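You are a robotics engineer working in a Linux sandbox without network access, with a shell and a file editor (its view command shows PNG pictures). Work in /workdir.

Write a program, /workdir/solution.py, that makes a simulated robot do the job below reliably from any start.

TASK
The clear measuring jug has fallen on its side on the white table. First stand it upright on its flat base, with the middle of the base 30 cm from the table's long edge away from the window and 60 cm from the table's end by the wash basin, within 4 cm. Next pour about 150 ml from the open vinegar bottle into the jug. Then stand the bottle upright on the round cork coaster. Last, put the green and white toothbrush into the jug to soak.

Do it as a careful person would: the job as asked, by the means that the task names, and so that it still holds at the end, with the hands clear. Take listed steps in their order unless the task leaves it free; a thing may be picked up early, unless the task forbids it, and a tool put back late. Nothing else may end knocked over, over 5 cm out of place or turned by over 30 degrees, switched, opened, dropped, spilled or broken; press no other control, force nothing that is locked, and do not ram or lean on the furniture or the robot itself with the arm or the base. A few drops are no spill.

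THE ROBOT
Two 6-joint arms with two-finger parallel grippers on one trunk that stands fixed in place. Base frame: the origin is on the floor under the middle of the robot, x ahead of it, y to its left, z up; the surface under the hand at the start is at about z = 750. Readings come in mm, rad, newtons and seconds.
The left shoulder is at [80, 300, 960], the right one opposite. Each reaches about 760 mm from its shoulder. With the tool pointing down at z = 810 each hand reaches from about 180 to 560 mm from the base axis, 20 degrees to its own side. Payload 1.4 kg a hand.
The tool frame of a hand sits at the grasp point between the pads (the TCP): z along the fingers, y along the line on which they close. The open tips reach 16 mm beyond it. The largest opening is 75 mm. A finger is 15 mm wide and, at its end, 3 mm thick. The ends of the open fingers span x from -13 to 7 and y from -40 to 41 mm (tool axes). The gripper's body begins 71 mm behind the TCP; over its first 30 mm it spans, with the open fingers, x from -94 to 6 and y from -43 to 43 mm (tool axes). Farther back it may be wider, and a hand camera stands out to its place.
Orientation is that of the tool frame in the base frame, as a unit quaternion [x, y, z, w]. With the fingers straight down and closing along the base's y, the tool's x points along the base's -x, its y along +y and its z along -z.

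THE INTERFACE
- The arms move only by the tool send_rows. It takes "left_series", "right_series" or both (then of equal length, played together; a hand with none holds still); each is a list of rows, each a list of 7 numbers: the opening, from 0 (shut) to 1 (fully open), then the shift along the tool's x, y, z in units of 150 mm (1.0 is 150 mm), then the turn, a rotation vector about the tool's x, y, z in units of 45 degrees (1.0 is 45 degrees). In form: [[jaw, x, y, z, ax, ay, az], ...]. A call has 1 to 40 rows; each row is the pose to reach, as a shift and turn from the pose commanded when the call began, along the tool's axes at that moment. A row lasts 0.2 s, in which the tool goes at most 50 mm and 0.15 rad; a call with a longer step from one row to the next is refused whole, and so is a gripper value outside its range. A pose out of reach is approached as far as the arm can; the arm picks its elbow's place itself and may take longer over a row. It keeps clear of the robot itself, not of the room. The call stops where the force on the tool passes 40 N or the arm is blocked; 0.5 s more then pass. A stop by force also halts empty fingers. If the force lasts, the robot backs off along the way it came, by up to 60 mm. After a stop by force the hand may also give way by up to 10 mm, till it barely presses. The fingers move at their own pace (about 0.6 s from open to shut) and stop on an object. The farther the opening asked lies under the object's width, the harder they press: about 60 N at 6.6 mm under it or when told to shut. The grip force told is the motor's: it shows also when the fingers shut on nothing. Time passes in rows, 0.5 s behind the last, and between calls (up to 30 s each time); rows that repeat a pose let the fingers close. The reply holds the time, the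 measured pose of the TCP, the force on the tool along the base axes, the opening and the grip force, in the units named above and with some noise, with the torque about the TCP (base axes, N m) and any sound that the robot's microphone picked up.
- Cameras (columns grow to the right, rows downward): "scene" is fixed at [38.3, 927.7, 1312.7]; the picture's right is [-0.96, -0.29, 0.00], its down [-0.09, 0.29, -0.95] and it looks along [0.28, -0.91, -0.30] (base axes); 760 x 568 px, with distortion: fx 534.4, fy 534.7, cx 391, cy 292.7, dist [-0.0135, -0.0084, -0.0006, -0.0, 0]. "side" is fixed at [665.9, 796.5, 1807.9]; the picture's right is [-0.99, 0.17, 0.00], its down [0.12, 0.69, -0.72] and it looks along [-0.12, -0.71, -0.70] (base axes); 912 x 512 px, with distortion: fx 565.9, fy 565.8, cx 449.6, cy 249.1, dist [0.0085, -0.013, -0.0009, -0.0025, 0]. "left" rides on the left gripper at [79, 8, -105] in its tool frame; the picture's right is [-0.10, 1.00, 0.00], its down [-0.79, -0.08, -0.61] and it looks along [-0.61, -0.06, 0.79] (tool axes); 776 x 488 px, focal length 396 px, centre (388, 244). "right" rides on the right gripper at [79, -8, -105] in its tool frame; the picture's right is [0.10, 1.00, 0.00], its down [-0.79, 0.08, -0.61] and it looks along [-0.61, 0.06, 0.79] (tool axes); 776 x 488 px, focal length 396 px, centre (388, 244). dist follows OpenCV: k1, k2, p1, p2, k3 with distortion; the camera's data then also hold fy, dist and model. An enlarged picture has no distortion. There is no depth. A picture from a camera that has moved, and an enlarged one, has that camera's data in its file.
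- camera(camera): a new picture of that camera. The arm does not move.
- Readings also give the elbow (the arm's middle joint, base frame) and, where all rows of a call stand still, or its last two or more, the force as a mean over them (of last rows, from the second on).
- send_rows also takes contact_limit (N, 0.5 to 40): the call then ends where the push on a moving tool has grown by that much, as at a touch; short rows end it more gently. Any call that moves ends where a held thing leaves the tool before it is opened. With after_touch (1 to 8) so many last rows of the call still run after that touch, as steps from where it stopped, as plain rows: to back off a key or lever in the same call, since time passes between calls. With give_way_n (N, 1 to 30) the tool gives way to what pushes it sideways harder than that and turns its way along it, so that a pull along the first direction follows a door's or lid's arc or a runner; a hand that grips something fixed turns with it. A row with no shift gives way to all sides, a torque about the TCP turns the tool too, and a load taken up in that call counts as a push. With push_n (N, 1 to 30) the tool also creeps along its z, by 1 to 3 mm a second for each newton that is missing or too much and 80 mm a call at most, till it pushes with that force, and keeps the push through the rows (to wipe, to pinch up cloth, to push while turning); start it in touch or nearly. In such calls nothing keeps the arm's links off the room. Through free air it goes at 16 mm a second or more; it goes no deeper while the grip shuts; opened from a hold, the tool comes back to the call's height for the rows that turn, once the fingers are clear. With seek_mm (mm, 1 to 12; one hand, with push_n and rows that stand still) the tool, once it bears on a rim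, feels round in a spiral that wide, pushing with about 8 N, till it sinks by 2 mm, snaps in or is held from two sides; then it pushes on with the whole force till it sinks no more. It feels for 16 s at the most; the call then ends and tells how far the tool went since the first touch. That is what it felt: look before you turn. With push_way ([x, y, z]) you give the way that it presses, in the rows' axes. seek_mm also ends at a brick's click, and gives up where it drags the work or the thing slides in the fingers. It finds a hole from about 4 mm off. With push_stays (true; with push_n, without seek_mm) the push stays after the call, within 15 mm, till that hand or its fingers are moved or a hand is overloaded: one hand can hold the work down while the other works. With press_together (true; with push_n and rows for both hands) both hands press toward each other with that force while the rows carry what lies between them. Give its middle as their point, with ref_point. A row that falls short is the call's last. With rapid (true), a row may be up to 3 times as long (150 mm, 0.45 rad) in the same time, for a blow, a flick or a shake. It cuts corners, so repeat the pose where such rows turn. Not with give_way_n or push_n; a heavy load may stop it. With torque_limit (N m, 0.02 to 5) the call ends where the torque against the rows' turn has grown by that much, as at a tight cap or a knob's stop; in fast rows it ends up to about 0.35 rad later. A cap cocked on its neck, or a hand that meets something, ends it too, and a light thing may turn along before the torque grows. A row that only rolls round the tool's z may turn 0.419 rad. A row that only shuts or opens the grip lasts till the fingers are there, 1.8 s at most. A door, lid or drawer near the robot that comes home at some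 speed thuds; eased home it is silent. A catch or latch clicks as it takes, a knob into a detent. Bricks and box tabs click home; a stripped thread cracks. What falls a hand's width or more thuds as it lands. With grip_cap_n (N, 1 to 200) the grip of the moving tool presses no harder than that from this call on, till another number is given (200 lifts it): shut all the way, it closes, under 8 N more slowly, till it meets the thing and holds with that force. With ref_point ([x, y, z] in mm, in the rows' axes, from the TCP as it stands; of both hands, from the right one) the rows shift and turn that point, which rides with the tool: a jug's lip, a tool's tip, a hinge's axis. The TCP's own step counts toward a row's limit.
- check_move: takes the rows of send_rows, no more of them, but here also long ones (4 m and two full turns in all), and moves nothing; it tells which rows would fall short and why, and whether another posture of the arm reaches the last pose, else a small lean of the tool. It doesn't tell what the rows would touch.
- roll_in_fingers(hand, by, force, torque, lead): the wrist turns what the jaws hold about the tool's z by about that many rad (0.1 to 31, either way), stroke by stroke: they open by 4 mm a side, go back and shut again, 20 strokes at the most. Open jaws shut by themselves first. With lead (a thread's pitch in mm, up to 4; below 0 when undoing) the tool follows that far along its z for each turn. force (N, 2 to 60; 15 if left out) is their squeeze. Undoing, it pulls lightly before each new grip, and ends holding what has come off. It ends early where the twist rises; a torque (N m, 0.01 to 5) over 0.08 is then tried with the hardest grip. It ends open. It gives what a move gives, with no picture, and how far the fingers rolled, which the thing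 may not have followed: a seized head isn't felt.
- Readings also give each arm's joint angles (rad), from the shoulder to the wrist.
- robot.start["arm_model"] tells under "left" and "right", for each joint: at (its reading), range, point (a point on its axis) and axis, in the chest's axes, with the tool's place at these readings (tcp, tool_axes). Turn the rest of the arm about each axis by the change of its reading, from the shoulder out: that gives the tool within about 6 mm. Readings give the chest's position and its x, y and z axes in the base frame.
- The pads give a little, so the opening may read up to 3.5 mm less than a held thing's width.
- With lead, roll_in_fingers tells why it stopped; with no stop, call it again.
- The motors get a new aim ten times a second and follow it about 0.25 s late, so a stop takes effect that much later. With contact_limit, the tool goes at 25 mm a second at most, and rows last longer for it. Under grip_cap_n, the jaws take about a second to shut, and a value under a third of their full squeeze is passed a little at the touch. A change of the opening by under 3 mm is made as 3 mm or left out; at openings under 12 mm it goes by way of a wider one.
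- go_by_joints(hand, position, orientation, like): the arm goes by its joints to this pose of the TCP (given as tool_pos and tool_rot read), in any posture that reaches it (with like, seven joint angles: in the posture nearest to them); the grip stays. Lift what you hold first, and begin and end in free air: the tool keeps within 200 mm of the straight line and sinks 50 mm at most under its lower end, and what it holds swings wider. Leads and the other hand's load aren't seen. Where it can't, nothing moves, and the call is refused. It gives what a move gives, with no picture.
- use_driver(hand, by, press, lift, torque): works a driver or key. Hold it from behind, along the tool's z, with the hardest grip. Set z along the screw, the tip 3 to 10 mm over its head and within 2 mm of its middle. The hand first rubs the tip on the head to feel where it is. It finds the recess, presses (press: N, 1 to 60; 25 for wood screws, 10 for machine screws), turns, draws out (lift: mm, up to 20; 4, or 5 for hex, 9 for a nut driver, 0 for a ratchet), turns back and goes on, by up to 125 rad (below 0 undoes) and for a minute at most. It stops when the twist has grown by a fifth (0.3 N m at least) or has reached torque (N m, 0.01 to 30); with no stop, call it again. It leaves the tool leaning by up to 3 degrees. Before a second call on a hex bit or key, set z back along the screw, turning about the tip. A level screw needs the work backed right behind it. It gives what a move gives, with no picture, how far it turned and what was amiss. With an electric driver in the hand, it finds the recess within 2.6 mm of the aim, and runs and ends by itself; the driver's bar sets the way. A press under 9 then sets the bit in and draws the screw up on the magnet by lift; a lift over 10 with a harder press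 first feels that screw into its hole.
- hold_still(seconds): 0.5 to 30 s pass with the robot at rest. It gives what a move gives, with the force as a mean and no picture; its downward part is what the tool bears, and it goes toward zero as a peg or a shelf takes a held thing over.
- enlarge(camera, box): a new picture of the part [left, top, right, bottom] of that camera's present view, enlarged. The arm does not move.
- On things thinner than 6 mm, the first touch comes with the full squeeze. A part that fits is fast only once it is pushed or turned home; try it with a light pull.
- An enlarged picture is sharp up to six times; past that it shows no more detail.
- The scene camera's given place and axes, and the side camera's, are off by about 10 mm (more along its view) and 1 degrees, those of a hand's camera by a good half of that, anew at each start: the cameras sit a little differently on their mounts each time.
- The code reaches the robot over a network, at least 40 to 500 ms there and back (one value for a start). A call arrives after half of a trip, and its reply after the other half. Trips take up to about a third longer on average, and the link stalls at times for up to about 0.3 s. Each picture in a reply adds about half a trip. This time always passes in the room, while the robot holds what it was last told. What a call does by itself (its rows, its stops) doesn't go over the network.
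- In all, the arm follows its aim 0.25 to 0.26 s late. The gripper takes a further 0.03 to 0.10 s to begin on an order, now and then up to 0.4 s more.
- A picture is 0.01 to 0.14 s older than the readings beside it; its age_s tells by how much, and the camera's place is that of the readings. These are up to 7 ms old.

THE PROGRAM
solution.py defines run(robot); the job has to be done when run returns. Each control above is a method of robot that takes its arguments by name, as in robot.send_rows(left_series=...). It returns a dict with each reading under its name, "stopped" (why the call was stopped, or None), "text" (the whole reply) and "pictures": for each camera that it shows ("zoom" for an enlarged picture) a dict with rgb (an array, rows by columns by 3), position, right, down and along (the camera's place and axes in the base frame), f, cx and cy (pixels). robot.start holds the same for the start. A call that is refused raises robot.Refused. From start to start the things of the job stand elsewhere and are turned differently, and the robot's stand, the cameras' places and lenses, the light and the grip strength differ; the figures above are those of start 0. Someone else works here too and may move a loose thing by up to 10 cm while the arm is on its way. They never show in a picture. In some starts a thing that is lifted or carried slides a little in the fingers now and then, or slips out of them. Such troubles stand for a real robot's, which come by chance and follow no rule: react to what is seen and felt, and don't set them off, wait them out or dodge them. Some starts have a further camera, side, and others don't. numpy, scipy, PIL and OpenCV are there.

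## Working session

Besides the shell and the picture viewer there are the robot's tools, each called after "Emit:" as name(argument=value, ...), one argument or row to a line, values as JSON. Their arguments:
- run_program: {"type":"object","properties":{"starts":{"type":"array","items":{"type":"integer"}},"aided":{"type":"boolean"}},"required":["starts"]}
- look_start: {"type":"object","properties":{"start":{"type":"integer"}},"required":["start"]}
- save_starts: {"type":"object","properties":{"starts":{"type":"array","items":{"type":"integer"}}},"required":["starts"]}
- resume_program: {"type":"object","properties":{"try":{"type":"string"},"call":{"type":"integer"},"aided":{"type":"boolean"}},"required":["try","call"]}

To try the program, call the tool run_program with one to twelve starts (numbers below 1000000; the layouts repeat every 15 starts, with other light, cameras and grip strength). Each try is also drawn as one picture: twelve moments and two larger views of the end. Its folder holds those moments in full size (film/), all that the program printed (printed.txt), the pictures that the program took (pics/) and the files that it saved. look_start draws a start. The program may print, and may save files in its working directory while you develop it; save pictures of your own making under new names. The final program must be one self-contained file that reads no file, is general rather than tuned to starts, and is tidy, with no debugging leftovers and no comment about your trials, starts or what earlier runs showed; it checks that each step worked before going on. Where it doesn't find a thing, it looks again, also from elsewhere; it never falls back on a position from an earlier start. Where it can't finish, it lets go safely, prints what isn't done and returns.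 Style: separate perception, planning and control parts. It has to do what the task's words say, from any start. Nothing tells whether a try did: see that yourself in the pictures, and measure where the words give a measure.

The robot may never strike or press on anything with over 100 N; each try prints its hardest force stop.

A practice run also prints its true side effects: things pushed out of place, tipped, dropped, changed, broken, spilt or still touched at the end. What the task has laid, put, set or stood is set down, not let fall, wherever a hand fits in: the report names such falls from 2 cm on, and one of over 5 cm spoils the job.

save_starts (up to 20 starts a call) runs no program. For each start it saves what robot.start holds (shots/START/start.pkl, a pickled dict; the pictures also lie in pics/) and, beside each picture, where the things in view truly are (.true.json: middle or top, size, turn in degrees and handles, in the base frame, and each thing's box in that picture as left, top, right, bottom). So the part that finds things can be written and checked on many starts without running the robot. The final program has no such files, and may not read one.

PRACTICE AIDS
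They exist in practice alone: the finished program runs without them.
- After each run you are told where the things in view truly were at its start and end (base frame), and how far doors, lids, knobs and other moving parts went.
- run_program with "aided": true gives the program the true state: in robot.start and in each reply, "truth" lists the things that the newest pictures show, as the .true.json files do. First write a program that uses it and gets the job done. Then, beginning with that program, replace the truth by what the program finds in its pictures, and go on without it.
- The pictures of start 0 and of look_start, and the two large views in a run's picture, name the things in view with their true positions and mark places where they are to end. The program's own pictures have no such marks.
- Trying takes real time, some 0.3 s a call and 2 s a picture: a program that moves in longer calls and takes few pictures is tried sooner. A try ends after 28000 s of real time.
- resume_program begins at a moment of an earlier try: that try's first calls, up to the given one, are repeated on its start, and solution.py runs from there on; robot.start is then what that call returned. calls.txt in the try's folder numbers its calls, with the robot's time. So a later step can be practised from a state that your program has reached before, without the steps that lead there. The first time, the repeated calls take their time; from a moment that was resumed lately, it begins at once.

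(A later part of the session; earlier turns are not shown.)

```bash
cd /workdir && cat src/c_planning.py src/b_vinegar.py src/f_run.py
```

```text
# ======================================================================================
# Planning
# ======================================================================================

STAND = np.array([[-110, -470, 790], [150, 470, 857.0]])       # the plate that carries the arms
MAST = np.array([[-40, 0, 850], [-40, 0, 1700.0]])
JOINT_SLACK = 0.07
CLUTTER = 8.0                                                   # added to the table, for the low things on it
PARKED = np.array([0, -0.3, 1.3, 1.3, np.pi / 2, 0])


def hand_spheres(side, opening):
    """Spheres (x, y, z, radius) that cover a hand, in its tool frame; the fingers come first."""
    levels = [(11, 3, (2, -4)), (0, 4, (2, -9)), (-14, 5, (1, -10, -20)), (-28, 7, (0, -16, -32)),
              (-43, 9, (-2, -20, -37, -54)), (-58, 11, (-4, -24, -44, -64, -84))]
    fingers = [(x, s * (opening / 2 + r), z, r) for s in (-1, 1) for z, r, xs in levels for x in xs]
    plate = [(x, y, -77, 15) for x in (-82, -63, -44, -25, -6) for y in (-31, -10, 10, 31)]
    motors = [(-44, 0, z, 34) for z in (-105, -135, -165, -180)] + [(-83, 0, -97, 16)]
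    y = 8 if side == "left" else -8
    camera = [(x, y, -120, 10) for x in (0, 18, 36, 54)] + [(80, y, -119, 21)]
    return np.array(fingers + plate + motors + camera, float)


FINGER_SPHERES = 38


def arm_spheres(kinematics, hand, q):
    """Centres (..., n, 3) and radii of spheres over the hand, the wrist and the two long links."""
    points, link, T = kinematics.chain(q)
    shoulder, elbow, end, wrist = np.moveaxis(points, -2, 0)
    links = [(wrist - 70 * link[..., 0], 46), (wrist + 40 * link[..., 0], 30), (end, 46)]
    links += [(elbow + s * (end - elbow), 44) for s in (0.8, 0.6, 0.4, 0.2)] + [(elbow, 56)]
    links += [(shoulder + s * (elbow - shoulder), 40) for s in (0.8, 0.6, 0.4, 0.2)]
    centres = np.concatenate([apply(T, hand[:, :3]), np.stack([c for c, _ in links], -2)], -2)
    return centres, np.r_[hand[:, 3], [r for _, r in links]]


def skin(centres, radii):
    """Points on the surfaces of spheres."""
    directions = unit([v for v in itertools.product((-1, 0, 1), repeat=3) if any(v)])
    return (centres[..., None, :] + radii[:, None, None] * directions).reshape(-1, 3)


def segment_distance(points, a, b):
    a, b = a[..., None, :], b[..., None, :]
    s = np.clip(((points - a) * (b - a)).sum(-1) / ((b - a) ** 2).sum(-1), 0, 1)
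    return np.linalg.norm(points - a - s[..., None] * (b - a), axis=-1)


class Space:
    """The free space of one arm, with what it holds, among the things on the table and the other arm."""

    def __init__(self, arm, other, other_q, clouds, limits, opening, load=None):
        self.kinematics, self.limits, self.other_shoulder = arm.kinematics, limits, other.kinematics.base
        self.hand = hand_spheres(arm.side, opening)
        self.own = len(self.hand)
        if load is not None:
            self.hand = np.vstack([self.hand, np.c_[load, np.zeros(len(load))]])
        self.tree = cKDTree(np.vstack(list(clouds) + [[[0, 0, -1000]]]))
        centres, radii = self.other_spheres = arm_spheres(other.kinematics, hand_spheres(other.side, MAX_OPENING), other_q)
        column = other.kinematics.base + [[10, 0, 0], [0, 0, -60]]
        self.other = cKDTree(skin(np.vstack([centres, column]), np.r_[radii, 55, 55]))

    def clearance(self, q, low=0.0, enough=60.0):
        """The least gap to anything, up to enough; the table counts as lower by low for fingers and load."""
        q = np.asarray(q, float)
        centres, radii = arm_spheres(self.kinematics, self.hand, q)
        held = len(self.hand)
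        height = centres[..., 2] - TABLE_Z - CLUTTER
        height[..., :FINGER_SPHERES] += low
        height[..., self.own:held] += low
        gap = np.minimum(height, (self.limits[:, 3] - centres @ self.limits[:, :3].T).min(-1))
        outside = np.maximum(STAND[0] - centres, centres - STAND[1])
        gap = np.minimum(gap, np.linalg.norm(np.maximum(outside, 0), axis=-1))
        gap = np.minimum(gap, segment_distance(centres, *MAST) - 45)
        for tree, extra in ((self.tree, 0), (self.other, 15)):
            gap = np.minimum(gap, tree.query(centres, distance_upper_bound=enough + 75)[0] - extra)
        gap = (gap - radii).min(-1)

        shoulder, elbow, end, _ = np.moveaxis(self.kinematics.chain(q)[0], -2, 0)
        base = self.kinematics.base
        near, size = centres[..., :held + 3, :], radii[:held + 3]
        own = np.minimum(segment_distance(near, base + [10, 0, 0], base - [0, 0, 100]) - 48,
                         segment_distance(near, shoulder, elbow) - 30) - size
        front = np.r_[:FINGER_SPHERES, self.own - 5:held]
        fore = segment_distance(centres[..., front, :], elbow, end) - 30 - radii[front]
        return np.minimum(np.minimum(gap, enough), np.minimum(own.min(-1), fore.min(-1)) + 10)

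    def solve(self, T):
        """Joint angles for tool poses, and whether they are within easy reach."""
        q, slack = self.kinematics.inverse(T)
        return q, slack > JOINT_SLACK

    def rate(self, poses, low=0.0, wanted=30.0):
        """How easily the tool goes through each series of poses (..., n, 4, 4): 1 is with ease, below 0 not at all."""
        q, slack = self.kinematics.inverse(poses)
        slack = slack.min(-1) - JOINT_SLACK
        smooth = np.abs(np.diff(q, axis=-2)).max((-1, -2)) < 0.45
        rating = np.where(smooth, np.minimum(slack / 0.3, 1), -1.0)
        rating = np.minimum(rating, np.sin(q[..., 4]).min(-1) / 0.35)
        for part in np.array_split(np.flatnonzero(rating > 0), 1 + rating.size // 400):
            if len(part):
                gap = self.clearance(q.reshape(-1, *q.shape[-2:])[part], low, wanted).min(-1)
                rating.flat[part] = np.minimum(rating.flat[part], (gap - 4) / (wanted - 4))
        return rating

    def levelled(self, q, up):
        """Postures near q in which the tool's direction up is plumb."""
        T = self.kinematics.forward(q)
        now = T[..., :3, :3] @ up
        T[..., :3, :3] = turn(unit(np.cross(now, UP)) * np.arccos(np.clip(now[..., 2:], -1, 1))) @ T[..., :3, :3]
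        return self.kinematics.inverse(T)

    def leg(self, a, b, up=None):
        """Postures from a to b, or None where they leave the arm's reach."""
        q = np.linspace(a, b, int(np.abs(b - a).max() / 0.04) + 3)
        if up is None:
            return q
        q, slack = self.levelled(q, up)
        least = min(JOINT_SLACK / 2, slack[0], slack[-1])
        return q if slack.min() >= least and np.abs(np.diff(q, axis=0)).max() < 0.2 else None

    def is_free(self, q, ends, margin):
        """Whether postures keep the margin; near the ends (posture, gap) that gap is enough."""
        if q is None:
            return False
        need = np.min([np.minimum(margin, gap - 2 + 20 * np.abs(q - end).max(-1)) for end, gap in ends], axis=0)
        return all((self.clearance(q[part], enough=margin + 1) >= need[part]).all()
                   for part in (slice(3, None, 6), slice(None)) if len(q[part]))

    def route(self, start, goal, up=None, margin=25.0, tries=500):
        """A free path of postures, by a tree grown from both ends and then cut short; None if there is none."""
        ends = [(q, max(float(self.clearance(q)), -5.0)) for q in (start, goal)]

        def free(a, b):
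            return self.is_free(self.leg(a, b, up), ends, margin)

        corners = [start, goal] if free(start, goal) else self.search(start, goal, up, margin, tries, free)
        if corners is None:
            return None
        path, i = [], 0
        while i < len(corners) - 1:
            j = next(j for j in range(len(corners) - 1, i, -1) if j == i + 1 or free(corners[i], corners[j]))
            path.append(self.leg(corners[i], corners[j], up))
            i = j
        return np.vstack(path)

    def search(self, start, goal, up, margin, tries, free):
        rng = np.random.default_rng(0)
        count = 12 * tries
        spread = np.linspace(0.15, 0.9, count)[:, None]
        via = start + rng.uniform(0, 1, (count, 1)) * (goal - start) + spread * rng.normal(size=(count, 6))
        slack = self.kinematics.slack(via)
        if up is not None:
            via, slack = self.levelled(via, up)
        via = via[slack > JOINT_SLACK][:3 * tries]
        via = via[self.clearance(via) > margin + 5][:tries]
        length = np.linalg.norm(via - start, axis=1) + np.linalg.norm(via - goal, axis=1)
        trees = [[[start]], [[goal]]]
        for q in via[np.argsort(length)]:
            ways = []
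            for tree in trees:
                nearest = sorted(tree, key=lambda way: np.linalg.norm(way[-1] - q))[:2]
                options = [tree[0]] + [way for way in nearest if way is not tree[0]]
                way = next((way for way in options if free(way[-1], q)), None)
                if way is not None:
                    tree.append(way + [q])
                    ways.append(tree[-1])
            if len(ways) == 2:
                return ways[0] + ways[1][-2::-1]
        return None


def in_frame(points):
    """Whether points, given in a hand camera's axes, are in its picture and clear of the open fingers."""
    depth = np.maximum(points[..., 2], 1)
    x, y = np.abs(points[..., 0]) / depth, points[..., 1] / depth
    return (x < 0.9) & (-0.56 < y) & (y < 0.36) & ~((y > -0.16) & (0.2 < x) & (x < 0.52 + 1.05 * y))


def viewing_postures(space, mount, now, points, eye, roam, count=8000):
    """Free postures, best first, whose camera stands near the eye and shows the points."""
    rng = np.random.default_rng(1)
    offset = rng.normal(size=(count, 3)) * np.geomspace(12, 200, count)[:, None]
    aim = np.c_[rng.normal(0, 0.15, count), rng.normal(-0.24, 0.1, count), np.ones(count)]
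    along = unit(points.mean(0) - eye - offset)
    R = tool_axes(along, np.cross(along, rng.normal(size=(count, 3))))
    cameras = pose(R @ np.swapaxes(tool_axes(aim, np.cross(aim, [1, 0, 0])), 1, 2), eye + offset)
    q, ok = space.solve(cameras @ inverse(mount))
    framed = in_frame(apply(inverse(cameras), points))
    cost = np.linalg.norm(offset, axis=1) / roam + 2 * np.linalg.norm(aim[:, :2] - [0, -0.24], axis=1)
    cost += 3 * np.maximum(0, np.abs(q[:, 4] - np.pi / 2) - 1.0) + 0.3 * np.linalg.norm(q - now, axis=1)
    order = np.flatnonzero(ok)[np.argsort((cost - 10 * framed.mean(1))[ok])][:1500]
    order = order[space.clearance(q[order], enough=36.0) > 35][:200] if len(order) else order
    centres, radii = space.other_spheres
    shown = framed[order] & (segment_distance(centres, cameras[order, None, :3, 3], points[None]) > radii).all(-1)
    return q[order[np.argsort(cost[order] - 10 * shown.mean(1))]]


def way_up(space, tool, height):
    """Poses that raise the tool as far as the arm can, a little aslant where that keeps it clearer of its neighbours."""
    ways = np.vstack([[0, 0, 0], circle(0.4, 0, 8)]) + UP
    poses = shift(ways[:, None] * np.linspace(0, height, 17)[:, None]) @ tool
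    q, slack = space.kinematics.inverse(poses)
    reached = np.cumprod(slack >= np.minimum(JOINT_SLACK / 2, slack[:, :1]), axis=1) > 0
    gaps = np.minimum.accumulate(space.clearance(q[:, 1:], low=100, enough=25), axis=1) + space.clearance(q[:, 1:], 100, 25)
    best = (((gaps + 20) * reached[:, 1:]).mean(1) + 3 * (np.arange(len(ways)) == 0)).argmax()
    return poses[best, reached[best]]


class Scene:
    """Where the table and the things on it were last seen."""
    SHAPES = {"jug": Jug, "bottle": Bottle, "brush": Brush, "sprayer": Sprayer, "coaster": Coaster}
    TALL = ("jug", "bottle", "sprayer")

    def __init__(self):
        self.corner, self.poses, self.vinegar = None, {}, 0.0
        self.sought = dict.fromkeys(self.SHAPES)      # things to be looked for, with the place where each last was

    def __getitem__(self, name):
        return self.poses.get(name)

    def __setitem__(self, name, T):
        if T is not None:
            self.poses[name] = T
            self.sought.pop(name, None)

    def doubt(self, *names):
        """These things are likely where they were, but have to be seen again."""
        self.sought.update({name: self[name][:3, 3] for name in names if name in self.poses})

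    def lose(self, name):
        self.doubt(name)
        self.poses.pop(name, None)

    def lost_tall(self):
        return [name for name in self.TALL if name in self.sought and name not in self.poses]

    @property
    def jug_place(self):
        return apply(self.corner, [[FROM_LONG_EDGE, -FROM_END, 0]])[0]

    def area(self, near=None, reach=190.0):
        """The bounds in x and in y of the part of the table that is worked on, or of its part round a place."""
        bounds = np.array(WORK_AREA)
        if self.corner is not None:
            bounds[0, 0], bounds[1, 1] = self.corner[:2, 3] + [10, -10]
        if near is None:
            return bounds
        return np.clip(np.clip(near[:2], *bounds.T)[:, None] + [-reach, reach], bounds[:, :1], bounds[:, 1:])

    def clouds(self, without=()):
        return [apply(T, self.SHAPES[name].points()) for name, T in self.poses.items() if name not in without]

    def ceiling(self, name, near):
        """A layer of points as high as a thing, over where it may stand."""
        return area_grid(TABLE_Z + self.SHAPES[name].HEIGHT, 25.0, self.area(near, 140.0)).reshape(-1, 3)

    def limits(self):
        """Half spaces that keep the arms off the dispenser, the basin and the wall."""
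        if self.corner is None:
            return np.array([[1, 0, 0, 660], [0, 1, 0, 800], [0, -1, 0, 560.0]])
        across, along, corner = self.corner[:3, 0], self.corner[:3, 1], self.corner[:3, 3]
        return np.array([[*across, across @ corner + 510], [*along, along @ corner + 150], [*-along, 1250 - along @ corner]])

    def jug_in_place(self):
        jug = self["jug"]
        return jug is not None and is_upright(jug) and np.hypot(*(jug[:3, 3] - self.jug_place)[:2]) < 28

    def bottle_on_coaster(self):
        bottle, coaster = self["bottle"], self["coaster"]
        return bottle is not None and coaster is not None and is_upright(bottle) and distance(bottle, coaster) < 22

    def brush_in_jug(self):
        jug, brush = self["jug"], self["brush"]
        if jug is None or brush is None or not is_upright(jug):
            return False
        x, y, z = apply(inverse(jug) @ brush, [[Brush.HALF, 0, 0]])[0]
        return np.hypot(x, y) < Jug.BASE_RADIUS and z < 25 and abs(brush[2, 0]) > 0.5


class Gauge:
    """Reads how much vinegar the jug holds, from enlarged pictures of a camera that stands still beside it."""
    HEIGHTS = np.arange(-1, 45, 0.25)
    RINGS = [ring(Jug.radius(h) - Jug.WALL, h, 72) for h in HEIGHTS]
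    DRIFT = 20                                # pixels by which the resting arm may creep

    def __init__(self, view, jug):
        self.jug = fit_outline([view.whole, view], jug_body, jug, [0, 0, 0, 3, 3, 1.5], (0, 0, 0), (2, 1.4, 1, 0.7, 0, 0))
        self.support = agreement([view], jug_body, self.jug)[0]
        beside = np.ones_like(view.mask)
        view.hide(apply(inverse(view.pose) @ self.jug, lathe([0, 60], [54, 58], 10)), 0.0, beside)
        self.centre, self.first, self.before = view.centre, self.detail(view) * (1 - beside), self.profile(view)
        self.floor = self.HEIGHTS[(self.before - 0.03 * (self.HEIGHTS - 2) ** 2).argmax()]

    @staticmethod
    def detail(view):
        return np.tanh((blur(view.grey, 1.2) - blur(view.grey, 4.0)) / 0.04) * view.mask

    def profile(self, view):
        """How well the picture shows a ring round the inner wall at each height."""
        return edge_support(view, lambda eye, n: self.RINGS, self.jug[None])[0].reshape(len(self.RINGS), -1).mean(1)

    def read(self, view):
        """The amount in ml; 0 while the level has not risen, None if the jug has gone from its place."""
        inner = np.s_[self.DRIFT:-self.DRIFT]
        match = cv2.matchTemplate(self.detail(view), self.first[inner, inner], cv2.TM_CCORR)
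        view.centre = self.centre + np.array(np.unravel_index(match.argmax(), match.shape))[::-1] - self.DRIFT
        if agreement([view], jug_body, self.jug)[0] < 0.4 * self.support:
            return None
        return self.amount(self.profile(view) - self.before, 0.15)

    def amount(self, profile, least):
        profile = np.where(self.HEIGHTS > self.floor + 1.5, profile, 0)
        if profile.max() < least:
            return 0.0
        top = np.maximum(profile - 0.6 * profile.max(), 0) * (np.abs(self.HEIGHTS - self.HEIGHTS[profile.argmax()]) < 3)
        depth = top @ self.HEIGHTS / top.sum() - self.floor
        return np.pi * (Jug.radius(Jug.FLOOR + depth / 2) - Jug.WALL) ** 2 * depth / 1000


def run(robot):
    job = Job(robot)
    try:
        job.work()
    finally:
        job.finish()
```

```bash
cd /workdir && cat src/c_plans.py dev/harness.py dev/r_dry.py dev/r_full.py build.sh dev/ed.py
```

```text
def backed(poses, lengths):
    """Tool poses (..., 4, 4) drawn back along the fingers by each of the lengths: (..., n, 4, 4)."""
    return poses[..., None, :, :] @ shift(-np.outer(lengths, UP))


def raised(poses, heights):
    return shift(np.outer(heights, UP)) @ poses[..., None, :, :]


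def gap_to(clouds, points):
    """The least distance from each set of points (..., n, 3) to the clouds, up to 100."""
    tree = cKDTree(np.vstack(list(clouds) + [[[0, 0, -1000]]]))
    return np.minimum(tree.query(points, distance_upper_bound=100)[0].min(-1), 100)


def fits_hand(grasps, shape, opening, least):
    """Which grasps (tool poses in the thing's frame) let the open hand come in without touching the thing."""
    hand, tree = hand_spheres("left", opening), cKDTree(shape.points(4.0))
    gap = tree.query(apply(backed(grasps, (0, 15, 30)), hand[:, :3]))[0] - hand[:, 3]
    return (gap[..., :FINGER_SPHERES].min((1, 2)) > least) & (gap[..., FINGER_SPHERES:].min((1, 2)) > 7)


Handling = collections.namedtuple("Handling", "opening standoffs held mass low lift rest")
# the opening to come with, the distances from which the hand looks again, the opening's range once the thing is held,
# its kg, how much lower than elsewhere the fingers may go, how high it is lifted, and its origin's height at rest
HANDLING = {"jug": Handling(38.0, (80, 34), (-1, 9), 0.12, 25.0, 60.0, 0.0),
            "bottle": Handling(MAX_OPENING, (85, 52), (58, 70), 0.64, 25.0, 170.0, 0.0),
            "brush": Handling(44.0, (90, 35), (3, 18), 0.0, 60.0, 80.0, Brush.AXIS_Z)}


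def jug_grasps():
    """Pinches of the wall at the rim, clear of handle and spout, with the fingers slanted along the rim."""
    grasps = np.array([pose(about(2, place)) @ pose(about(1, Jug.TAPER) @ tool_axes(-UP, [way, 0, 0]) @ about(1, -slant), [58, 0, 134])
                       for place in np.radians(np.r_[45:136:15, -135:-44:15]) for way in (1, -1)
                       for slant in np.radians([0, 20, 35, 45, 55])])
    return grasps[fits_hand(grasps, Jug, HANDLING["jug"].opening, 1.5)]


def bottle_grasps():
    """Grips round the body from the side, the fingers along x and a little downward."""
    grasps = np.array([pose(about(1, dip) @ tool_axes([1, 0, 0], [0, way, 0]), [0, 0, height]) @ shift([0, 0, 4])
                       for way in (1, -1) for height in (92, 106) for dip in np.radians([10, 18, 25, 34])])
    return grasps[fits_hand(grasps, Bottle, MAX_OPENING, 1.0)]


def brush_grasps():
    """Grips across the handle near its end, the fingers slanted toward the head."""
    grasps = []
    for x, way, slant in itertools.product((-84, -72), (1, -1), np.radians([-15, 0, 12, 24, 36])):
        R = about(1, -slant) @ tool_axes(-UP, [0, way, 0])
        lowest = (np.array([[-9, 0, 13], [0, 0, 16], [7, 0, 16]]) @ R[2]).min()
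        grasps.append(pose(R, np.array([x, 0, 0]) - R[:, 2] * (lowest + Brush.AXIS_Z - 1.5) / R[2, 2]))
    return np.array(grasps)


def rate_pick(space, name, tools):
    way = np.concatenate([backed(tools, np.linspace(HANDLING[name].standoffs[0], 0, 4)), raised(tools, (25, 50))], -3)
    return space.rate(way, HANDLING[name].low)


def rate_place(space, name, tools):
    way = np.concatenate([raised(tools, (50, 25)), backed(tools, np.linspace(0, HANDLING[name].standoffs[0], 4))], -3)
    return space.rate(way, HANDLING[name].low)


def ranked(rating, count):
    """Index tuples of the best ratings above zero."""
    order = np.argsort(-rating, axis=None)[:count]
    return [np.unravel_index(k, rating.shape) for k in order if rating.flat[k] > 0]


def joint_rating(*ratings):
    """Mostly the worst of the ratings; the others decide between equals."""
    ratings = np.broadcast_arrays(*ratings)
    return np.min(ratings, axis=0) * (1 + 0.3 * np.mean(np.clip(ratings, 0, 1), axis=0))


def jug_goals(scene):
    """The jug's poses at its place, and how well each leaves room round it; the handle should not face the bottle."""
    goals = pose(about(2, np.radians(np.arange(0, 360, 10))), scene.jug_place)
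    room = (gap_to(scene.clouds(without=("jug", "brush")), apply(goals, Jug.points(15))) - 8) / 35
    return goals, np.minimum(room, 1.0 - 0.35 * np.maximum(0, goals[:, :3, 0] @ unit([-0.5, 1, 0])))


def plan_jug(space, scene):
    """Options (rating, grasp), best first, for taking the jug to its place."""
    grasps, (goals, room) = jug_grasps(), jug_goals(scene)
    pick = rate_pick(space, "jug", scene["jug"] @ grasps)
    grasps, pick = grasps[pick > 0], pick[pick > 0]
    if not len(grasps):
        return []
    rating = joint_rating(pick[:, None], rate_place(space, "jug", goals @ grasps[:, None]), room).max(1)
    return [(rating[k], grasps[k]) for k, in ranked(rating, 5)]


def spun(T, step=10):
    return T @ pose(about(2, np.radians(np.arange(0, 360, step))))


class Pour:
    """The held bottle's poses as it tips toward a heading, its lip as low over the jug as bottle and hand allow."""
    TILTS = np.radians(np.arange(0, 111, 5))
    LIP = np.array([Bottle.LIP_RADIUS, 0, Bottle.HEIGHT])
    SHORT = np.interp(np.degrees(TILTS), [0, 15, 45, 110], [120, 100, 20, 20])     # of the jug's middle
    LEAST = np.interp(np.degrees(TILTS), [0, 60], [Bottle.HEIGHT + HANDLING["bottle"].lift, Jug.HEIGHT + 28])

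    def __init__(self, grasp, spin, way):
        self.way, self.spin = way, spin
        hand = hand_spheres("left", 2 * Bottle.RADIUS)
        body = np.vstack([Bottle.points(6.0), skin(apply(grasp, hand[:, :3]), hand[:, 3] + 6)]) @ about(2, spin).T
        body = (body - self.LIP) @ np.swapaxes(about(1, self.TILTS), 1, 2)
        aside = np.maximum(np.hypot(body[..., 0] - self.SHORT[:, None], body[..., 1]) - Jug.RIM_RADIUS - 8, 0)
        heights = (np.where(aside < 14, Jug.HEIGHT + np.sqrt(np.maximum(14 ** 2 - aside ** 2, 0)), 42) - body[..., 2]).max(1)
        self.heights = np.maximum(np.maximum.accumulate(heights[::-1])[::-1], self.LEAST)

    def poses(self, jug, degrees):
        """Bottle poses (ways, tilts, 4, 4)."""
        way, tilts = np.asarray(self.way)[..., None], np.radians(degrees)
        lip = jug[:3, 3] - np.interp(tilts, self.TILTS, self.SHORT)[:, None] * heading(way)
        lip = lip + np.interp(tilts, self.TILTS, self.heights)[:, None] * UP
        return pose(about(2, way) @ about(1, tilts), lip) @ shift(-self.LIP) @ pose(about(2, self.spin))


def plan_pour(space, scene, grasp):
    """Options (rating, pour), best first."""
    ways = np.radians(np.arange(0, 360, 15))
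    spins = np.radians(np.arange(-90, 91, 22.5)) - np.arctan2(grasp[1, 2], grasp[0, 2])
    others = scene.clouds(without=("bottle", "jug")) + [apply(scene["jug"], np.vstack([Jug.HANDLE, [-72, 0, Jug.HEIGHT]]))]
    open_view = 0.8 + 0.2 * heading(ways) @ unit((space.other_shoulder - scene["jug"][:3, 3]) * [0.3, 1, 0])
    rating = []
    for spin in spins:
        pour = Pour(grasp, spin, ways)
        bottles = pour.poses(scene["jug"], np.arange(0, 101, 10))
        room = gap_to(others, apply(bottles, Bottle.points(25))).min(-1)
        drop = np.interp(np.radians(70), pour.TILTS, pour.heights) - Jug.HEIGHT
        rating.append(joint_rating(space.rate(bottles @ grasp, wanted=16.0), (room - 8) / 14, min(1, 45 / drop), open_view))
    rating = np.array(rating)
    return [(rating[k, m], Pour(grasp, spins[k], ways[m])) for k, m in ranked(rating, 8)]


class Dose:
    """How far to tip the bottle next: each degree frees about as much vinegar, which then runs out over some seconds."""
    FIRST, LAST, ML_PER_DEGREE, LAG = 68.0, 102.0, 25.0, 3.5

    def __init__(self, amount):
        self.amount, self.tilt, self.pending, self.flowing, self.steps = amount, self.FIRST, 0.0, False, 0

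    def restart(self, amount):
        """Go on from a settled amount; a top-up goes back to the last tilt and at least one step further."""
        self.amount, self.pending, self.steps = amount, 0.3 * self.pending, 0

    def advance(self):
        if self.flowing:
            wanted = np.clip(0.7 * (AMOUNT_ML - self.amount) + 5, 15, 60)
            step = np.clip((wanted - self.pending) / self.ML_PER_DEGREE, 0, 2)
        else:
            step = (3.0 if self.tilt < 76 else 2.0) if self.amount < 70 else 1.0
        self.tilt, self.pending, self.steps = self.tilt + step, self.pending + step * self.ML_PER_DEGREE, self.steps + 1

    def note(self, reading, seconds):
        """Take in the gauge's reading; where ripples hide the level, go by what should have run."""
        run = self.pending * (1 - np.exp(-seconds / self.LAG))
        self.pending -= run
        self.flowing = self.flowing or reading > self.amount + 8
        if self.flowing:
            self.amount = reading if reading > self.amount - 8 else self.amount + run

    @property
    def complete(self):
        return self.tilt > self.LAST or self.flowing and self.steps > 0 and self.amount + 0.6 * self.pending + 7 > AMOUNT_ML


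def plan_set_down(space, name, goals, grasp, liking=1.0):
    """Options (rating, goal), best first."""
    rating = joint_rating(rate_place(space, name, goals @ grasp), liking)
    return [(rating[k], goals[k]) for k, in ranked(rating, 8)]


def coaster_goals(scene):
    return spun(shift(scene["coaster"][:3, 3] + Coaster.HEIGHT * UP))


def resting_goals(scene, name, origin):
    """Poses in which a thing rests on the table round a place, and how well each keeps near it and clear of the rest."""
    offsets = np.vstack([[0, 0, 0], circle(60, 0, 6), circle(120, 0, 12)])
    goals = spun(shift(np.r_[origin[:2], TABLE_Z + HANDLING[name].rest] + offsets)[:, None], 20).reshape(-1, 4, 4)
    points, area = apply(goals, Scene.SHAPES[name].points(20)), scene.area()
    inside = ((points[..., :2] > area[:, 0]) & (points[..., :2] < area[:, 1] - 60)).all((1, 2))
    room = (gap_to(scene.clouds(without=(name,)), points) - 8) / 30
    return goals, np.where(inside, np.minimum(room, 1 - np.hypot(*(goals[:, :2, 3] - origin[:2]).T) / 300), -1.0)


def plan_bottle(space, scene, pouring):
    """Options (rating, grasp), best first, for a grasp that serves for the pour and for the coaster."""
    options = []
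    for grasp in bottle_grasps():
        later = [plan_set_down(space, "bottle", coaster_goals(scene), grasp)]
        later += [plan_pour(space, scene, grasp)] if pouring and later[0] else []
        if all(later):
            grasps = spun(np.eye(4)) @ grasp
            liking = 1.0 if grasp[2, 0] < 0 else 0.5
            rating = joint_rating(rate_pick(space, "bottle", scene["bottle"] @ grasps), liking,
                                  *[min(option[0][0], 1.0) for option in later])
            options += [(rating[k], grasps[k]) for k, in ranked(rating, 3)]
    return sorted(options, key=lambda option: -option[0])[:8]


def brush_goals(scene):
    """Poses of the brush with its head on the jug's floor and its handle leaning toward the far rim."""
    ways, leans, spins = np.meshgrid(np.radians(np.arange(0, 360, 20)), np.radians([6, 15, 24]),
                                     np.radians(np.arange(0, 360, 30)), indexing="ij")
    R = about(2, ways) @ about(1, np.pi / 2 - leans) @ about(0, spins)
    head = scene["jug"][:3, 3] + heading(ways) * 30 + (Jug.FLOOR + 7) * UP
    spout = np.abs(heading(ways) @ scene["jug"][:3, 0])
    return (pose(R, head) @ shift([-Brush.HALF, 0, 0])).reshape(-1, 4, 4), (1 - 1.2 * (0.42 - leans) - 0.05 * spout).ravel()


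def plan_dip(space, scene, grasp):
    """Options (rating, goal), best first, for lowering the brush into the jug from above its rim."""
    goals, liking = brush_goals(scene)
    tools = goals @ grasp
    way = np.concatenate([raised(tools, np.linspace(Jug.HEIGHT + 25, 0, 5)), backed(tools, (25, 50))], -3)
    rating = joint_rating(space.rate(way, wanted=16.0), liking)
    return [(rating[k], goals[k]) for k, in ranked(rating, 8)]


def rate_brush_grasps(space, scene, lying):
    """How well each grasp takes the brush from each of its lying poses into the jug: (poses, grasps)."""
    grasps = brush_grasps()
    pick = rate_pick(space, "brush", lying[:, None] @ grasps)
    dip = [max([r for r, _ in plan_dip(space, scene, g)], default=-1) if p > 0 else -1 for g, p in zip(grasps, pick.max(0))]
    return joint_rating(pick, dip)


def plan_brush(space, scene):
    """Options (rating, grasp), best first, for a grasp with which the brush goes into the jug."""
    rating, grasps = rate_brush_grasps(space, scene, scene["brush"][None])[0], brush_grasps()
    return [(rating[k], grasps[k]) for k, in ranked(rating, 4)]


def plan_brush_move(space, scene):
    """Options (rating, grasp), best first, for just taking the brush up."""
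    grasps = np.concatenate([shift([x, 0, 0]) @ brush_grasps() for x in (0, 40, 90)])
    rating = joint_rating(rate_pick(space, "brush", scene["brush"] @ grasps), 1 - np.abs(grasps[:, 0, 2]))
    return [(rating[k], grasps[k]) for k, in ranked(rating, 4)]


# ---- development harness ----
import pickle, os, resource, time, traceback
class _Counting:
    def __init__(s, robot, n=0): s.r, s.n, s.start, s.Refused, s.t = robot, n, robot.start, robot.Refused, 0
    def __getattr__(s, k):
        f = getattr(s.r, k)
        def call(**kw):
            out = f(**kw); s.n += 1; s.t = out.get("time_s", s.t)
            if out.get("sound"): print("  SOUND", s.n, out["sound"])
            if out.get("truth"): _TRUTH[s.n] = out["truth"]
            return out
        return call
class _P(pickle.Pickler):
    def persistent_id(s, o):
        if isinstance(o, type) and globals().get(o.__name__) is o and o.__module__ == Job.__module__: return o.__name__
        if isinstance(o, _Counting): return "robot"
def _load(path, robot=None):
    u = pickle.Unpickler(open(path, "rb")); u.persistent_load = lambda k: robot if k == "robot" else globals()[k]
    return u.load()
def _save(o, path):
    with open(path, "wb") as f: _P(f).dump(o)
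def _checkpoint(job, name):
    r = job.eyes.robot; _save((job, r.n), f"cp_{r.n}.pkl")
    print(f"== {name}: call {r.n}, t {r.t:.0f}, cpu {time.process_time():.0f}, mem {resource.getrusage(0).ru_maxrss >> 10}", flush=True)
_SENDS, _TRUTH = [], {}
def _patch():
    send, mask = Arm.send, Eyes.mask
    def logged(s, commands, **kw):
        q0, c0 = s.reading, s.kinematics.inverse(s.command)[0]; out = send(s, commands, **kw)
        _SENDS.append((s.robot.n, s.side, s.load, q0, c0, s.kinematics.inverse(commands)[0], s.reading, out, s.reply[s.side + "_contact_force"], s.reply[s.side + "_moment"], s.opening)); return out
    Arm.send = logged
    def masked(s, view):
        mask(s, view); os.makedirs("views", exist_ok=True)
        _save((view, dict(s.scene.poses), {k: (a.pose, a.held, a.holds) for k, a in s.arms.items()}), f"views/{s.robot.n:04d}.pkl")
    Eyes.mask = masked
    def wrap(name):
        f = getattr(Job, name)
        def g(s, *a, **k):
            _checkpoint(s, name)
            if name in _STOP: raise SystemExit
            return f(s, *a, **k)
        setattr(Job, name, g)
    for name in ("stand_jug", "pour", "put_bottle", "soak_brush", "finish"): wrap(name)
_STOP = []
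def _start(robot, path=None):
    _patch(); r = _Counting(robot)
    if path is None: return Job(r)
    job, r.n = _load(path, r)
    return job
def _run(job):
    try:
        job.work(); job.finish()
    except SystemExit: pass
    except Exception: print(traceback.format_exc()[-900:])
    finally: _save(_SENDS, "sends.pkl"); _save(_TRUTH, "truth.pkl")
def run(robot):
    job = _start(robot)
    def dry(s, arm, tip, picture):
        g = Gauge(picture(), s.scene["jug"]); print("  gauge", round(g.support, 2), g.floor, g.before.max().round(2), apply(inverse(g.jug), [picture().position]).round(), g.read(picture()))
        s.poured = True
    Job.dose = dry
    _run(job)
def run(robot):
    _run(_start(robot))
#!/bin/sh
cd /workdir && cat src/a_geometry.py src/b_perception.py src/b_things.py src/b_vinegar.py src/c_planning.py src/c_plans.py src/d_control.py src/e_job.py $1 > solution.py && python3 -m py_compile solution.py && python3 -m pyflakes solution.py 2>/dev/null; date
def edit(p):
    global s,path
    path='/workdir/src/'+p; s=open(path).read()
def rep(a,b,n=1):
    global s
    assert s.count(a)==n,(s.count(a),a)
    s=s.replace(a,b)
def cut(a,b,new):
    global s
    i=s.index(a); j=s.index(b,i) if b else len(s); s=s[:i]+new+s[j:]
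def save(): open(path,'w').write(s)
```

```bash
cd /workdir && cat src/b_perception.py
```

```text
# ======================================================================================
# Perception: pictures, and where the cameras and hands truly are
# ======================================================================================

FINGERTIP = np.array([5.0, 39.5, 16.0])          # outermost point of an open finger, as its camera sees it


def blur(image, sigma):
    return cv2.GaussianBlur(image, (0, 0), sigma)


def lookup(image, uv):
    """Values of an image at pixels (..., 2); zero outside it."""
    count = uv.size // 2
    flat = np.zeros((-(-count // 4096) * 4096, 2), np.float32)
    flat[:count] = uv.reshape(-1, 2)
    values = cv2.remap(image, flat.reshape(-1, 4096, 2), None, cv2.INTER_LINEAR)
    return values.reshape(len(flat), -1)[:count].reshape(uv.shape[:-1] + image.shape[2:])


class View:
    """A picture of a hand's camera, with the arm's state when it was taken."""
    DERIVED = {}                              # the images made from pictures most lately

    def __init__(self, picture, side, q, opening, load, whole=None):
        self.rgb = picture["rgb"]
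        self.f, self.centre = picture["f"], np.array([picture["cx"], picture["cy"]]) - 0.5
        self.side, self.q, self.opening, self.load = side, q, opening, load
        self.whole = whole                    # the view that this one is an enlarged part of
        self.own_pose = self.expected = None
        self.mask = np.ones(self.rgb.shape[:2], np.uint8)       # not hidden by the robot
        self.bare = np.ones_like(self.mask)                     # not hidden by a known thing
        self.texture = None

    def forget(self):
        self.rgb = self.mask = self.bare = None

    @property
    def pose(self):
        return (self.whole or self).own_pose

    @property
    def position(self):
        return self.pose[:3, 3]

    def as_felt(self, T):
        """A pose seen in this view, moved by the view's own error: where the arm must aim to meet it."""
        view = self.whole or self
        return view.expected @ inverse(view.pose) @ T

    def local(self, points):
        return self.centre + self.f * points[..., :2] / np.maximum(points[..., 2:], 1.0)

    def project(self, points):
        return self.local((np.asarray(points, float) - self.position) @ self.pose[:3, :3])

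    def rays(self, uv):
        """Directions through pixels, in the camera's axes."""
        xy = (np.asarray(uv, float) - self.centre) / self.f
        return np.concatenate([xy, np.ones(xy.shape[:-1] + (1,))], -1)

    def sees(self, points):
        return lookup(self.mask, self.project(points)) > 0

    def hide(self, points, margin, mask=None):
        """Take the outline of points, given in the camera's axes, out of the usable picture."""
        mask, points = self.mask if mask is None else mask, points[points[:, 2] > 15]
        if len(points) >= 3:
            hull = cv2.convexHull(np.clip(self.local(points), -2e4, 2e4).astype(np.int32))
            cv2.fillConvexPoly(mask, hull, 0)
            cv2.polylines(mask, [hull], True, 0, max(1, int(2 * margin * self.f)))

    def derived(self, name, make):
        image = View.DERIVED.pop((self, name), None)
        View.DERIVED[self, name] = image = make() if image is None else image
        if len(View.DERIVED) > 44:
            del View.DERIVED[next(iter(View.DERIVED))]
        return image

    @property
    def grey(self):
        return self.derived("grey", lambda: np.log(self.rgb.astype(np.float32).mean(2) + 4))

    def edges(self, sigma=0.0):
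        """Strength and doubled direction of sharp edges, spread over about sigma pixels."""
        level = int(np.clip(np.round(2 * np.log2(max(sigma, 0.7))), -1, 9))
        if level >= 0:
            return self.derived(("edges", level), lambda: blur(self.edges(), 2 ** (level / 2)))

        def make():
            fine = blur(self.grey, 0.8) - blur(self.grey, 4.0)
            gx, gy = cv2.Sobel(fine, cv2.CV_32F, 1, 0), cv2.Sobel(fine, cv2.CV_32F, 0, 1)
            xx, yy, xy = blur(gx * gx, 1.0), blur(gy * gy, 1.0), blur(gx * gy, 1.0)
            grain = 6 * np.median((xx + yy)[self.mask > 0]) + 1e-4
            return np.dstack([yy - xx, -2 * xy]) * (self.mask / (xx + yy + grain))[..., None]
        return self.derived("edges", make)

    def colour(self, name):
        """How surely each pixel is green, blue or cork, from 0 to 1, with the table taken as white."""
        def make():
            red, green, blue = np.moveaxis(self.tint() - (self.whole or self).white(), -1, 0)
            value = {"green": (green - np.maximum(red, blue) - 0.06) / 0.12,
                     "blue": (blue - np.maximum(red + 0.06, green) - 0.10) / 0.20,
                     "cork": np.minimum(red - blue - 0.33, 2 * (red - green - 0.12)) / 0.15}[name]
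            return (np.clip(value, 0, 1) * self.mask).astype(np.float32)
        return self.derived(name, make)

    def tint(self):
        light = np.log(blur(self.rgb.astype(np.float32), 0.8) + 10)
        return light - light.mean(2, keepdims=True)

    def white(self):
        bright = (self.mask > 0) & (self.grey >= np.median(self.grey[self.mask > 0]))
        return np.median(self.tint()[bright][::7], axis=0)


def hand_outlines(opening):
    """Convex pieces of a hand that its camera can see, in the tool frame."""
    gap = opening / 2
    pieces = [np.array(list(itertools.product((-96, 8), (-gap - 24, gap + 24), (-90, -64))), float)]
    for s in (-1, 1):
        tip = [(x, s * (gap + y), 14) for x in (-9, 7) for y in (0, 4)]
        pieces.append(np.array(tip + [(x, s * (gap + y), -66) for x in (-96, 8) for y in (0, 24)], float))
    return pieces


def find_fingertips(views):
    """Pixels of the two open fingertips, from pictures with differing backgrounds; None if they are unclear."""
    image = blur(np.max([v.grey - np.median(v.grey[:200]) for v in views], axis=0), 1.0)
    rows, columns = image.shape
    level = cv2.threshold(np.clip(image * 80 + 200, 0, 255).astype(np.uint8), 0, 1, cv2.THRESH_OTSU)[0]
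    labels = cv2.connectedComponents((image * 80 + 200 < level).astype(np.uint8))[1]
    tips = []
    for left, right in ((int(0.2 * columns), columns // 2), (columns // 2, int(0.8 * columns))):
        part = labels[:, left:right]
        counts = np.bincount(part[int(0.55 * rows):int(0.8 * rows)].ravel(), minlength=2)
        v, u = np.nonzero(part == 1 + np.argmax(counts[1:]))
        if len(v) < 2000 or not 0.25 * rows < v.min() < 0.6 * rows:
            return None
        tips.append([left + u[v <= v.min() + 3].mean(), v.min()])
    return np.array(tips)


class TableTexture:
    """The faint mottle of the table top in one view, laid out on a grid over the table."""
    STEP, PATCH = 2.0, 44
    ORIGIN = np.array([40.0, -800.0])
    GRID = np.stack(np.meshgrid(np.arange(40, 1040, STEP), np.arange(-800, 900, STEP), [TABLE_Z], indexing="ij"), -1)[:, :, 0]

    def __init__(self, view):
        self.pose = view.pose.copy()
        smooth = blur(view.grey, 2.0)
        steep = np.hypot(cv2.Sobel(smooth, cv2.CV_32F, 1, 0), cv2.Sobel(smooth, cv2.CV_32F, 0, 1)) / 8
        plain = cv2.erode(((steep < 0.009) & (view.mask * view.bare > 0)).astype(np.uint8), np.ones((5, 5)))
        uv = view.project(self.GRID)
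        near = np.linalg.norm(self.GRID - view.position, axis=-1) < min(750, 4 * (view.position[2] - TABLE_Z))
        valid = ((lookup(plain.astype(np.float32), uv) > 0.99) & near).astype(np.float32)
        image = lookup(blur(view.grey, max(0.7, 0.6 * view.f / (view.position[2] - TABLE_Z))), uv)
        for _ in range(2):
            image = (image - blur(image * valid, 4) / (blur(valid, 4) + 1e-6)) * valid
        image = np.clip(blur(image, 0.9) / (blur(valid, 0.9) + 1e-6) * valid / 0.008, -1, 1)
        self.image, self.valid = np.round(127 * image).astype(np.int8), valid.astype(np.uint8)

    def match(self, other, reach, most=36):
        """Pairs of table points (n, 2, 3) that show the same spot here and in the other view."""
        size, wide = self.PATCH, int(reach / self.STEP)
        mine, theirs = self.image.astype(np.float32), other.image.astype(np.float32)
        shared = cv2.blur(np.float32(self.valid * other.valid), (size, size), anchor=(0, 0))
        corners = np.argwhere(shared[wide:-wide - size:20, wide:-wide - size:20] > 0.55) * 20 + wide
        pairs = []
        for i, j in corners[np.unique(np.linspace(0, len(corners) - 1, min(most, len(corners))).astype(int))]:
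            here = np.s_[i:i + size, j:j + size]
            score = cv2.matchTemplate(theirs[i - wide:i + size + wide, j - wide:j + size + wide], mine[here], cv2.TM_CCORR)
            a, b = np.unravel_index(score.argmax(), score.shape)
            there = np.s_[i + a - wide:i + a - wide + size, j + b - wide:j + b - wide + size]
            energy = np.sqrt((mine[here] ** 2).sum() * (theirs[there] ** 2).sum())
            if min(a, b) < 1 or max(a, b) >= 2 * wide or score[a, b] < 0.22 * energy:
                continue
            fine = [0.5 * (s[0] - s[2]) / (s[0] - 2 * s[1] + s[2] - 1e-12) for s in (score[a - 1:a + 2, b], score[a, b - 1:b + 2])]
            weight = (self.valid[here] * other.valid[there])[..., None] + 1e-6
            point = (self.GRID[here] * weight).sum((0, 1)) / weight.sum()
            pairs.append([point, point + self.STEP * np.array([a - wide + fine[0], b - wide + fine[1], 0])])
        if len(pairs) < 5:
            return None
        pairs = np.array(pairs)
        model, good = cv2.estimateAffine2D(pairs[:, 0, :2].copy(), pairs[:, 1, :2].copy(), ransacReprojThreshold=2.0)
        if model is None or good.sum() < max(5, 0.35 * len(pairs)) or np.abs(model[:, :2] - np.eye(2)).max() > 0.15:
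            return None
        return pairs[good.ravel() > 0]


def gravity_torques(kinematics, q, load):
    """Rough torques (N m) of the arm's own weight and a load (kg, at the TCP) about its joints."""
    def energy(q):
        points, link, T = kinematics.chain(q)
        hand = T[..., 2, 3] + T[..., 2, :3] @ [-39, 0, -106]
        return points[..., 2] @ [0.5, 1.35, 0.75, 0.4] + 0.7 * hand + load * T[..., 2, 3]
    return np.stack([energy(q - 1e-3 * e) - energy(q + 1e-3 * e) for e in np.eye(6)], -1) * 9.81e-3 / 2e-3


class Calibration:
    """Fits the joints' offsets, sag and play and the cameras' mounts to what the pictures have in common."""
    # per arm: joint offsets (6), sag per N m (6), play (6), mount turn (3) and shift (3), base shift (3)
    MEAN = np.r_[0, 0, 0, 0.03, 0, 0, np.zeros(21)]
    SPREAD = np.r_[0.015, 0.015, 0.015, 0.04, 0.02, 0.02, 1e-6, 0.001, 0.002, 0.01, 0.01, 0.01,
                   1e-6, 0.003, 1e-6, 0.01, 0.01, 0.005, [0.008] * 3, [4.0] * 3, [2.0] * 3]
    VIEW_SPREAD = np.r_[[0.006] * 3, [1.6] * 3]

    def __init__(self, kinematics, mounts):
        self.kinematics, self.mounts = kinematics, mounts
        self.parameters = {side: self.MEAN.copy() for side in SIDES}
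        self.views, self.errors, self.matches, self.fingertips = [], [], {}, {}

    def joint_error(self, side, q, load=0.0, p=None):
        p = self.parameters[side] if p is None else p
        torque = gravity_torques(self.kinematics[side], q, load)
        return p[:6] + p[6:12] * torque + p[12:18] * np.tanh(torque / [1, 0.8, 0.8, 0.08, 0.06, 0.015])

    def tool(self, side, q, load=0.0, p=None):
        """The tool's true pose at these joint readings."""
        p = self.parameters[side] if p is None else p
        return shift(p[24:27]) @ self.kinematics[side].forward(q + self.joint_error(side, q, load, p))

    def readings(self, side, T, load=0.0):
        """The joint readings at which the tool truly has these poses."""
        q = self.kinematics[side].inverse(shift(-self.parameters[side][24:27]) @ T)[0]
        return q - self.joint_error(side, q - self.parameters[side][:6], load)

    def mount(self, side, p=None):
        p = self.parameters[side] if p is None else p
        return self.mounts[side] @ pose(turn(p[18:21]), p[21:24])

    def place(self, view, error=np.zeros(6)):
        view.expected = self.tool(view.side, view.q, view.load) @ self.mount(view.side)
        view.own_pose = pose(turn(error[:3]) @ view.expected[:3, :3], view.expected[:3, 3] + error[3:])

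    def add(self, view):
        self.place(view)
        self.views.append(view)
        self.errors.append(np.zeros(6))
        if len(self.views) > 24:
            self.views[-25].forget()

    def texture(self, i):
        view = self.views[i]
        if view.texture is None or view.rgb is not None and np.abs((view.texture.pose - view.pose) * [400, 400, 400, 1]).max() > 2:
            view.texture = TableTexture(view)
        return view.texture

    def connect(self, i, reach, partners=4):
        """Match one view with those that it overlaps most, of both arms. Returns how many matched."""
        mine = self.texture(i)
        overlap = np.array([(mine.valid[::4, ::4] * v.texture.valid[::4, ::4]).sum(dtype=int) if j != i and v.texture else 0
                            for j, v in enumerate(self.views)])
        order = [j for j in np.argsort(-overlap) if overlap[j] > 250]
        across = [j for j in order if self.views[j].side != self.views[i].side][:1]
        found = 0
        for j in dict.fromkeys(across + order[:2 * partners]):
            theirs = self.texture(j)
            pairs = mine.match(theirs, reach)
            if pairs is not None:
                self.matches.pop((j, i), None)
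                self.matches[i, j] = (apply(inverse(mine.pose), pairs[:, 0]), apply(inverse(theirs.pose), pairs[:, 1]))
                found += 1
            if found >= partners:
                break
        return found

    def register(self, reaches=(60, 30, 8)):
        """Match all views with each other, ever more narrowly, and fit."""
        for reach in reaches:
            self.matches = {}
            for i in range(len(self.views)):
                self.texture(i)
            for i in range(len(self.views)):
                self.connect(i, reach)
            self.solve()

    def solve(self, rounds=6):
        """Gauss-Newton on the arms' parameters and each view's own error, in units of their spreads."""
        size, count = len(self.MEAN), len(self.views)
        for step in range(rounds):
            x = np.concatenate([(self.parameters[s] - self.MEAN) / self.SPREAD for s in SIDES] +
                               [e / self.VIEW_SPREAD for e in self.errors])
            H, g = np.eye(len(x)), x.copy()
            moves = self.pose_derivatives()
            for (i, j), rays in self.matches.items():
                (a, da), (b, db) = (self.table_points(self.views[k], r) for k, r in zip((i, j), rays))
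                noise = 0.8 * np.sqrt(max(1, len(a) / 8))
                weight = 1 / (noise ** 2 * (1 + ((a - b) ** 2).sum(1) / (1.5 + 60 / 4 ** step) ** 2))
                J = np.concatenate([da, -db], -1)
                chain = np.vstack([moves[i], moves[j]])
                used = np.nonzero(chain.any(0))[0]
                chain = chain[:, used]
                H[np.ix_(used, used)] += chain.T @ np.einsum("n,nki,nkj->ij", weight, J, J) @ chain
                g[used] += chain.T @ np.einsum("n,nki,nk->i", weight, J, a - b)
            for side, (view, tips) in self.fingertips.items():
                def miss(p):
                    local = apply(inverse(self.mount(side, p)), FINGERTIP * [[1, -1, 1], [1, 1, 1]])
                    return (view.local(local) - tips).ravel() / 1.5
                p, part = self.parameters[side], np.arange(size) + size * SIDES.index(side)
                J = np.stack([(miss(p + 0.01 * d) - miss(p)) / 0.01 for d in np.diag(self.SPREAD)], -1)
                H[np.ix_(part, part)] += J.T @ J
                g[part] += J.T @ miss(p)
            x = x - np.linalg.solve(H, g)
            for k, side in enumerate(SIDES):
                self.parameters[side] = self.MEAN + self.SPREAD * x[k * size:(k + 1) * size]
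            self.errors = list(x[2 * size:].reshape(count, 6) * self.VIEW_SPREAD)
            for view, error in zip(self.views, self.errors):
                self.place(view, error)

    def pose_derivatives(self):
        """How each view's camera turns and shifts with each unknown: (views, 6, unknowns)."""
        size, count = len(self.MEAN), len(self.views)
        moves = np.zeros((count, 6, 2 * size + 6 * count))
        for i in range(count):
            moves[i, :, 2 * size + 6 * i:2 * size + 6 * i + 6] = np.diag(self.VIEW_SPREAD)
        for k, side in enumerate(SIDES):
            which = [i for i, v in enumerate(self.views) if v.side == side]
            if not which:
                continue
            q, load = (np.array([getattr(self.views[i], name) for i in which]) for name in ("q", "load"))
            steps = self.parameters[side] + np.vstack([np.zeros(size), 0.01 * np.diag(self.SPREAD)])
            now, *changed = [self.tool(side, q, load, p) @ self.mount(side, p) for p in steps]
            for n, T in enumerate(changed):
                moves[which, :, k * size + n] = np.c_[turn_of(T @ inverse(now)), T[:, :3, 3] - now[:, :3, 3]] / 0.01
        return moves

    @staticmethod
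    def table_points(view, rays):
        """Where rays meet the table (n, 2), and how that changes as the camera turns and shifts (n, 2, 6)."""
        d = rays @ view.pose[:3, :3].T
        d = d * (TABLE_Z - view.position[2]) / d[:, 2:]
        onto = np.eye(3)[:2] - d[:, :2, None] / d[:, 2:, None] * UP
        return view.position[:2] + d[:, :2], np.concatenate([np.cross(d[:, None], onto), onto], -1)
```

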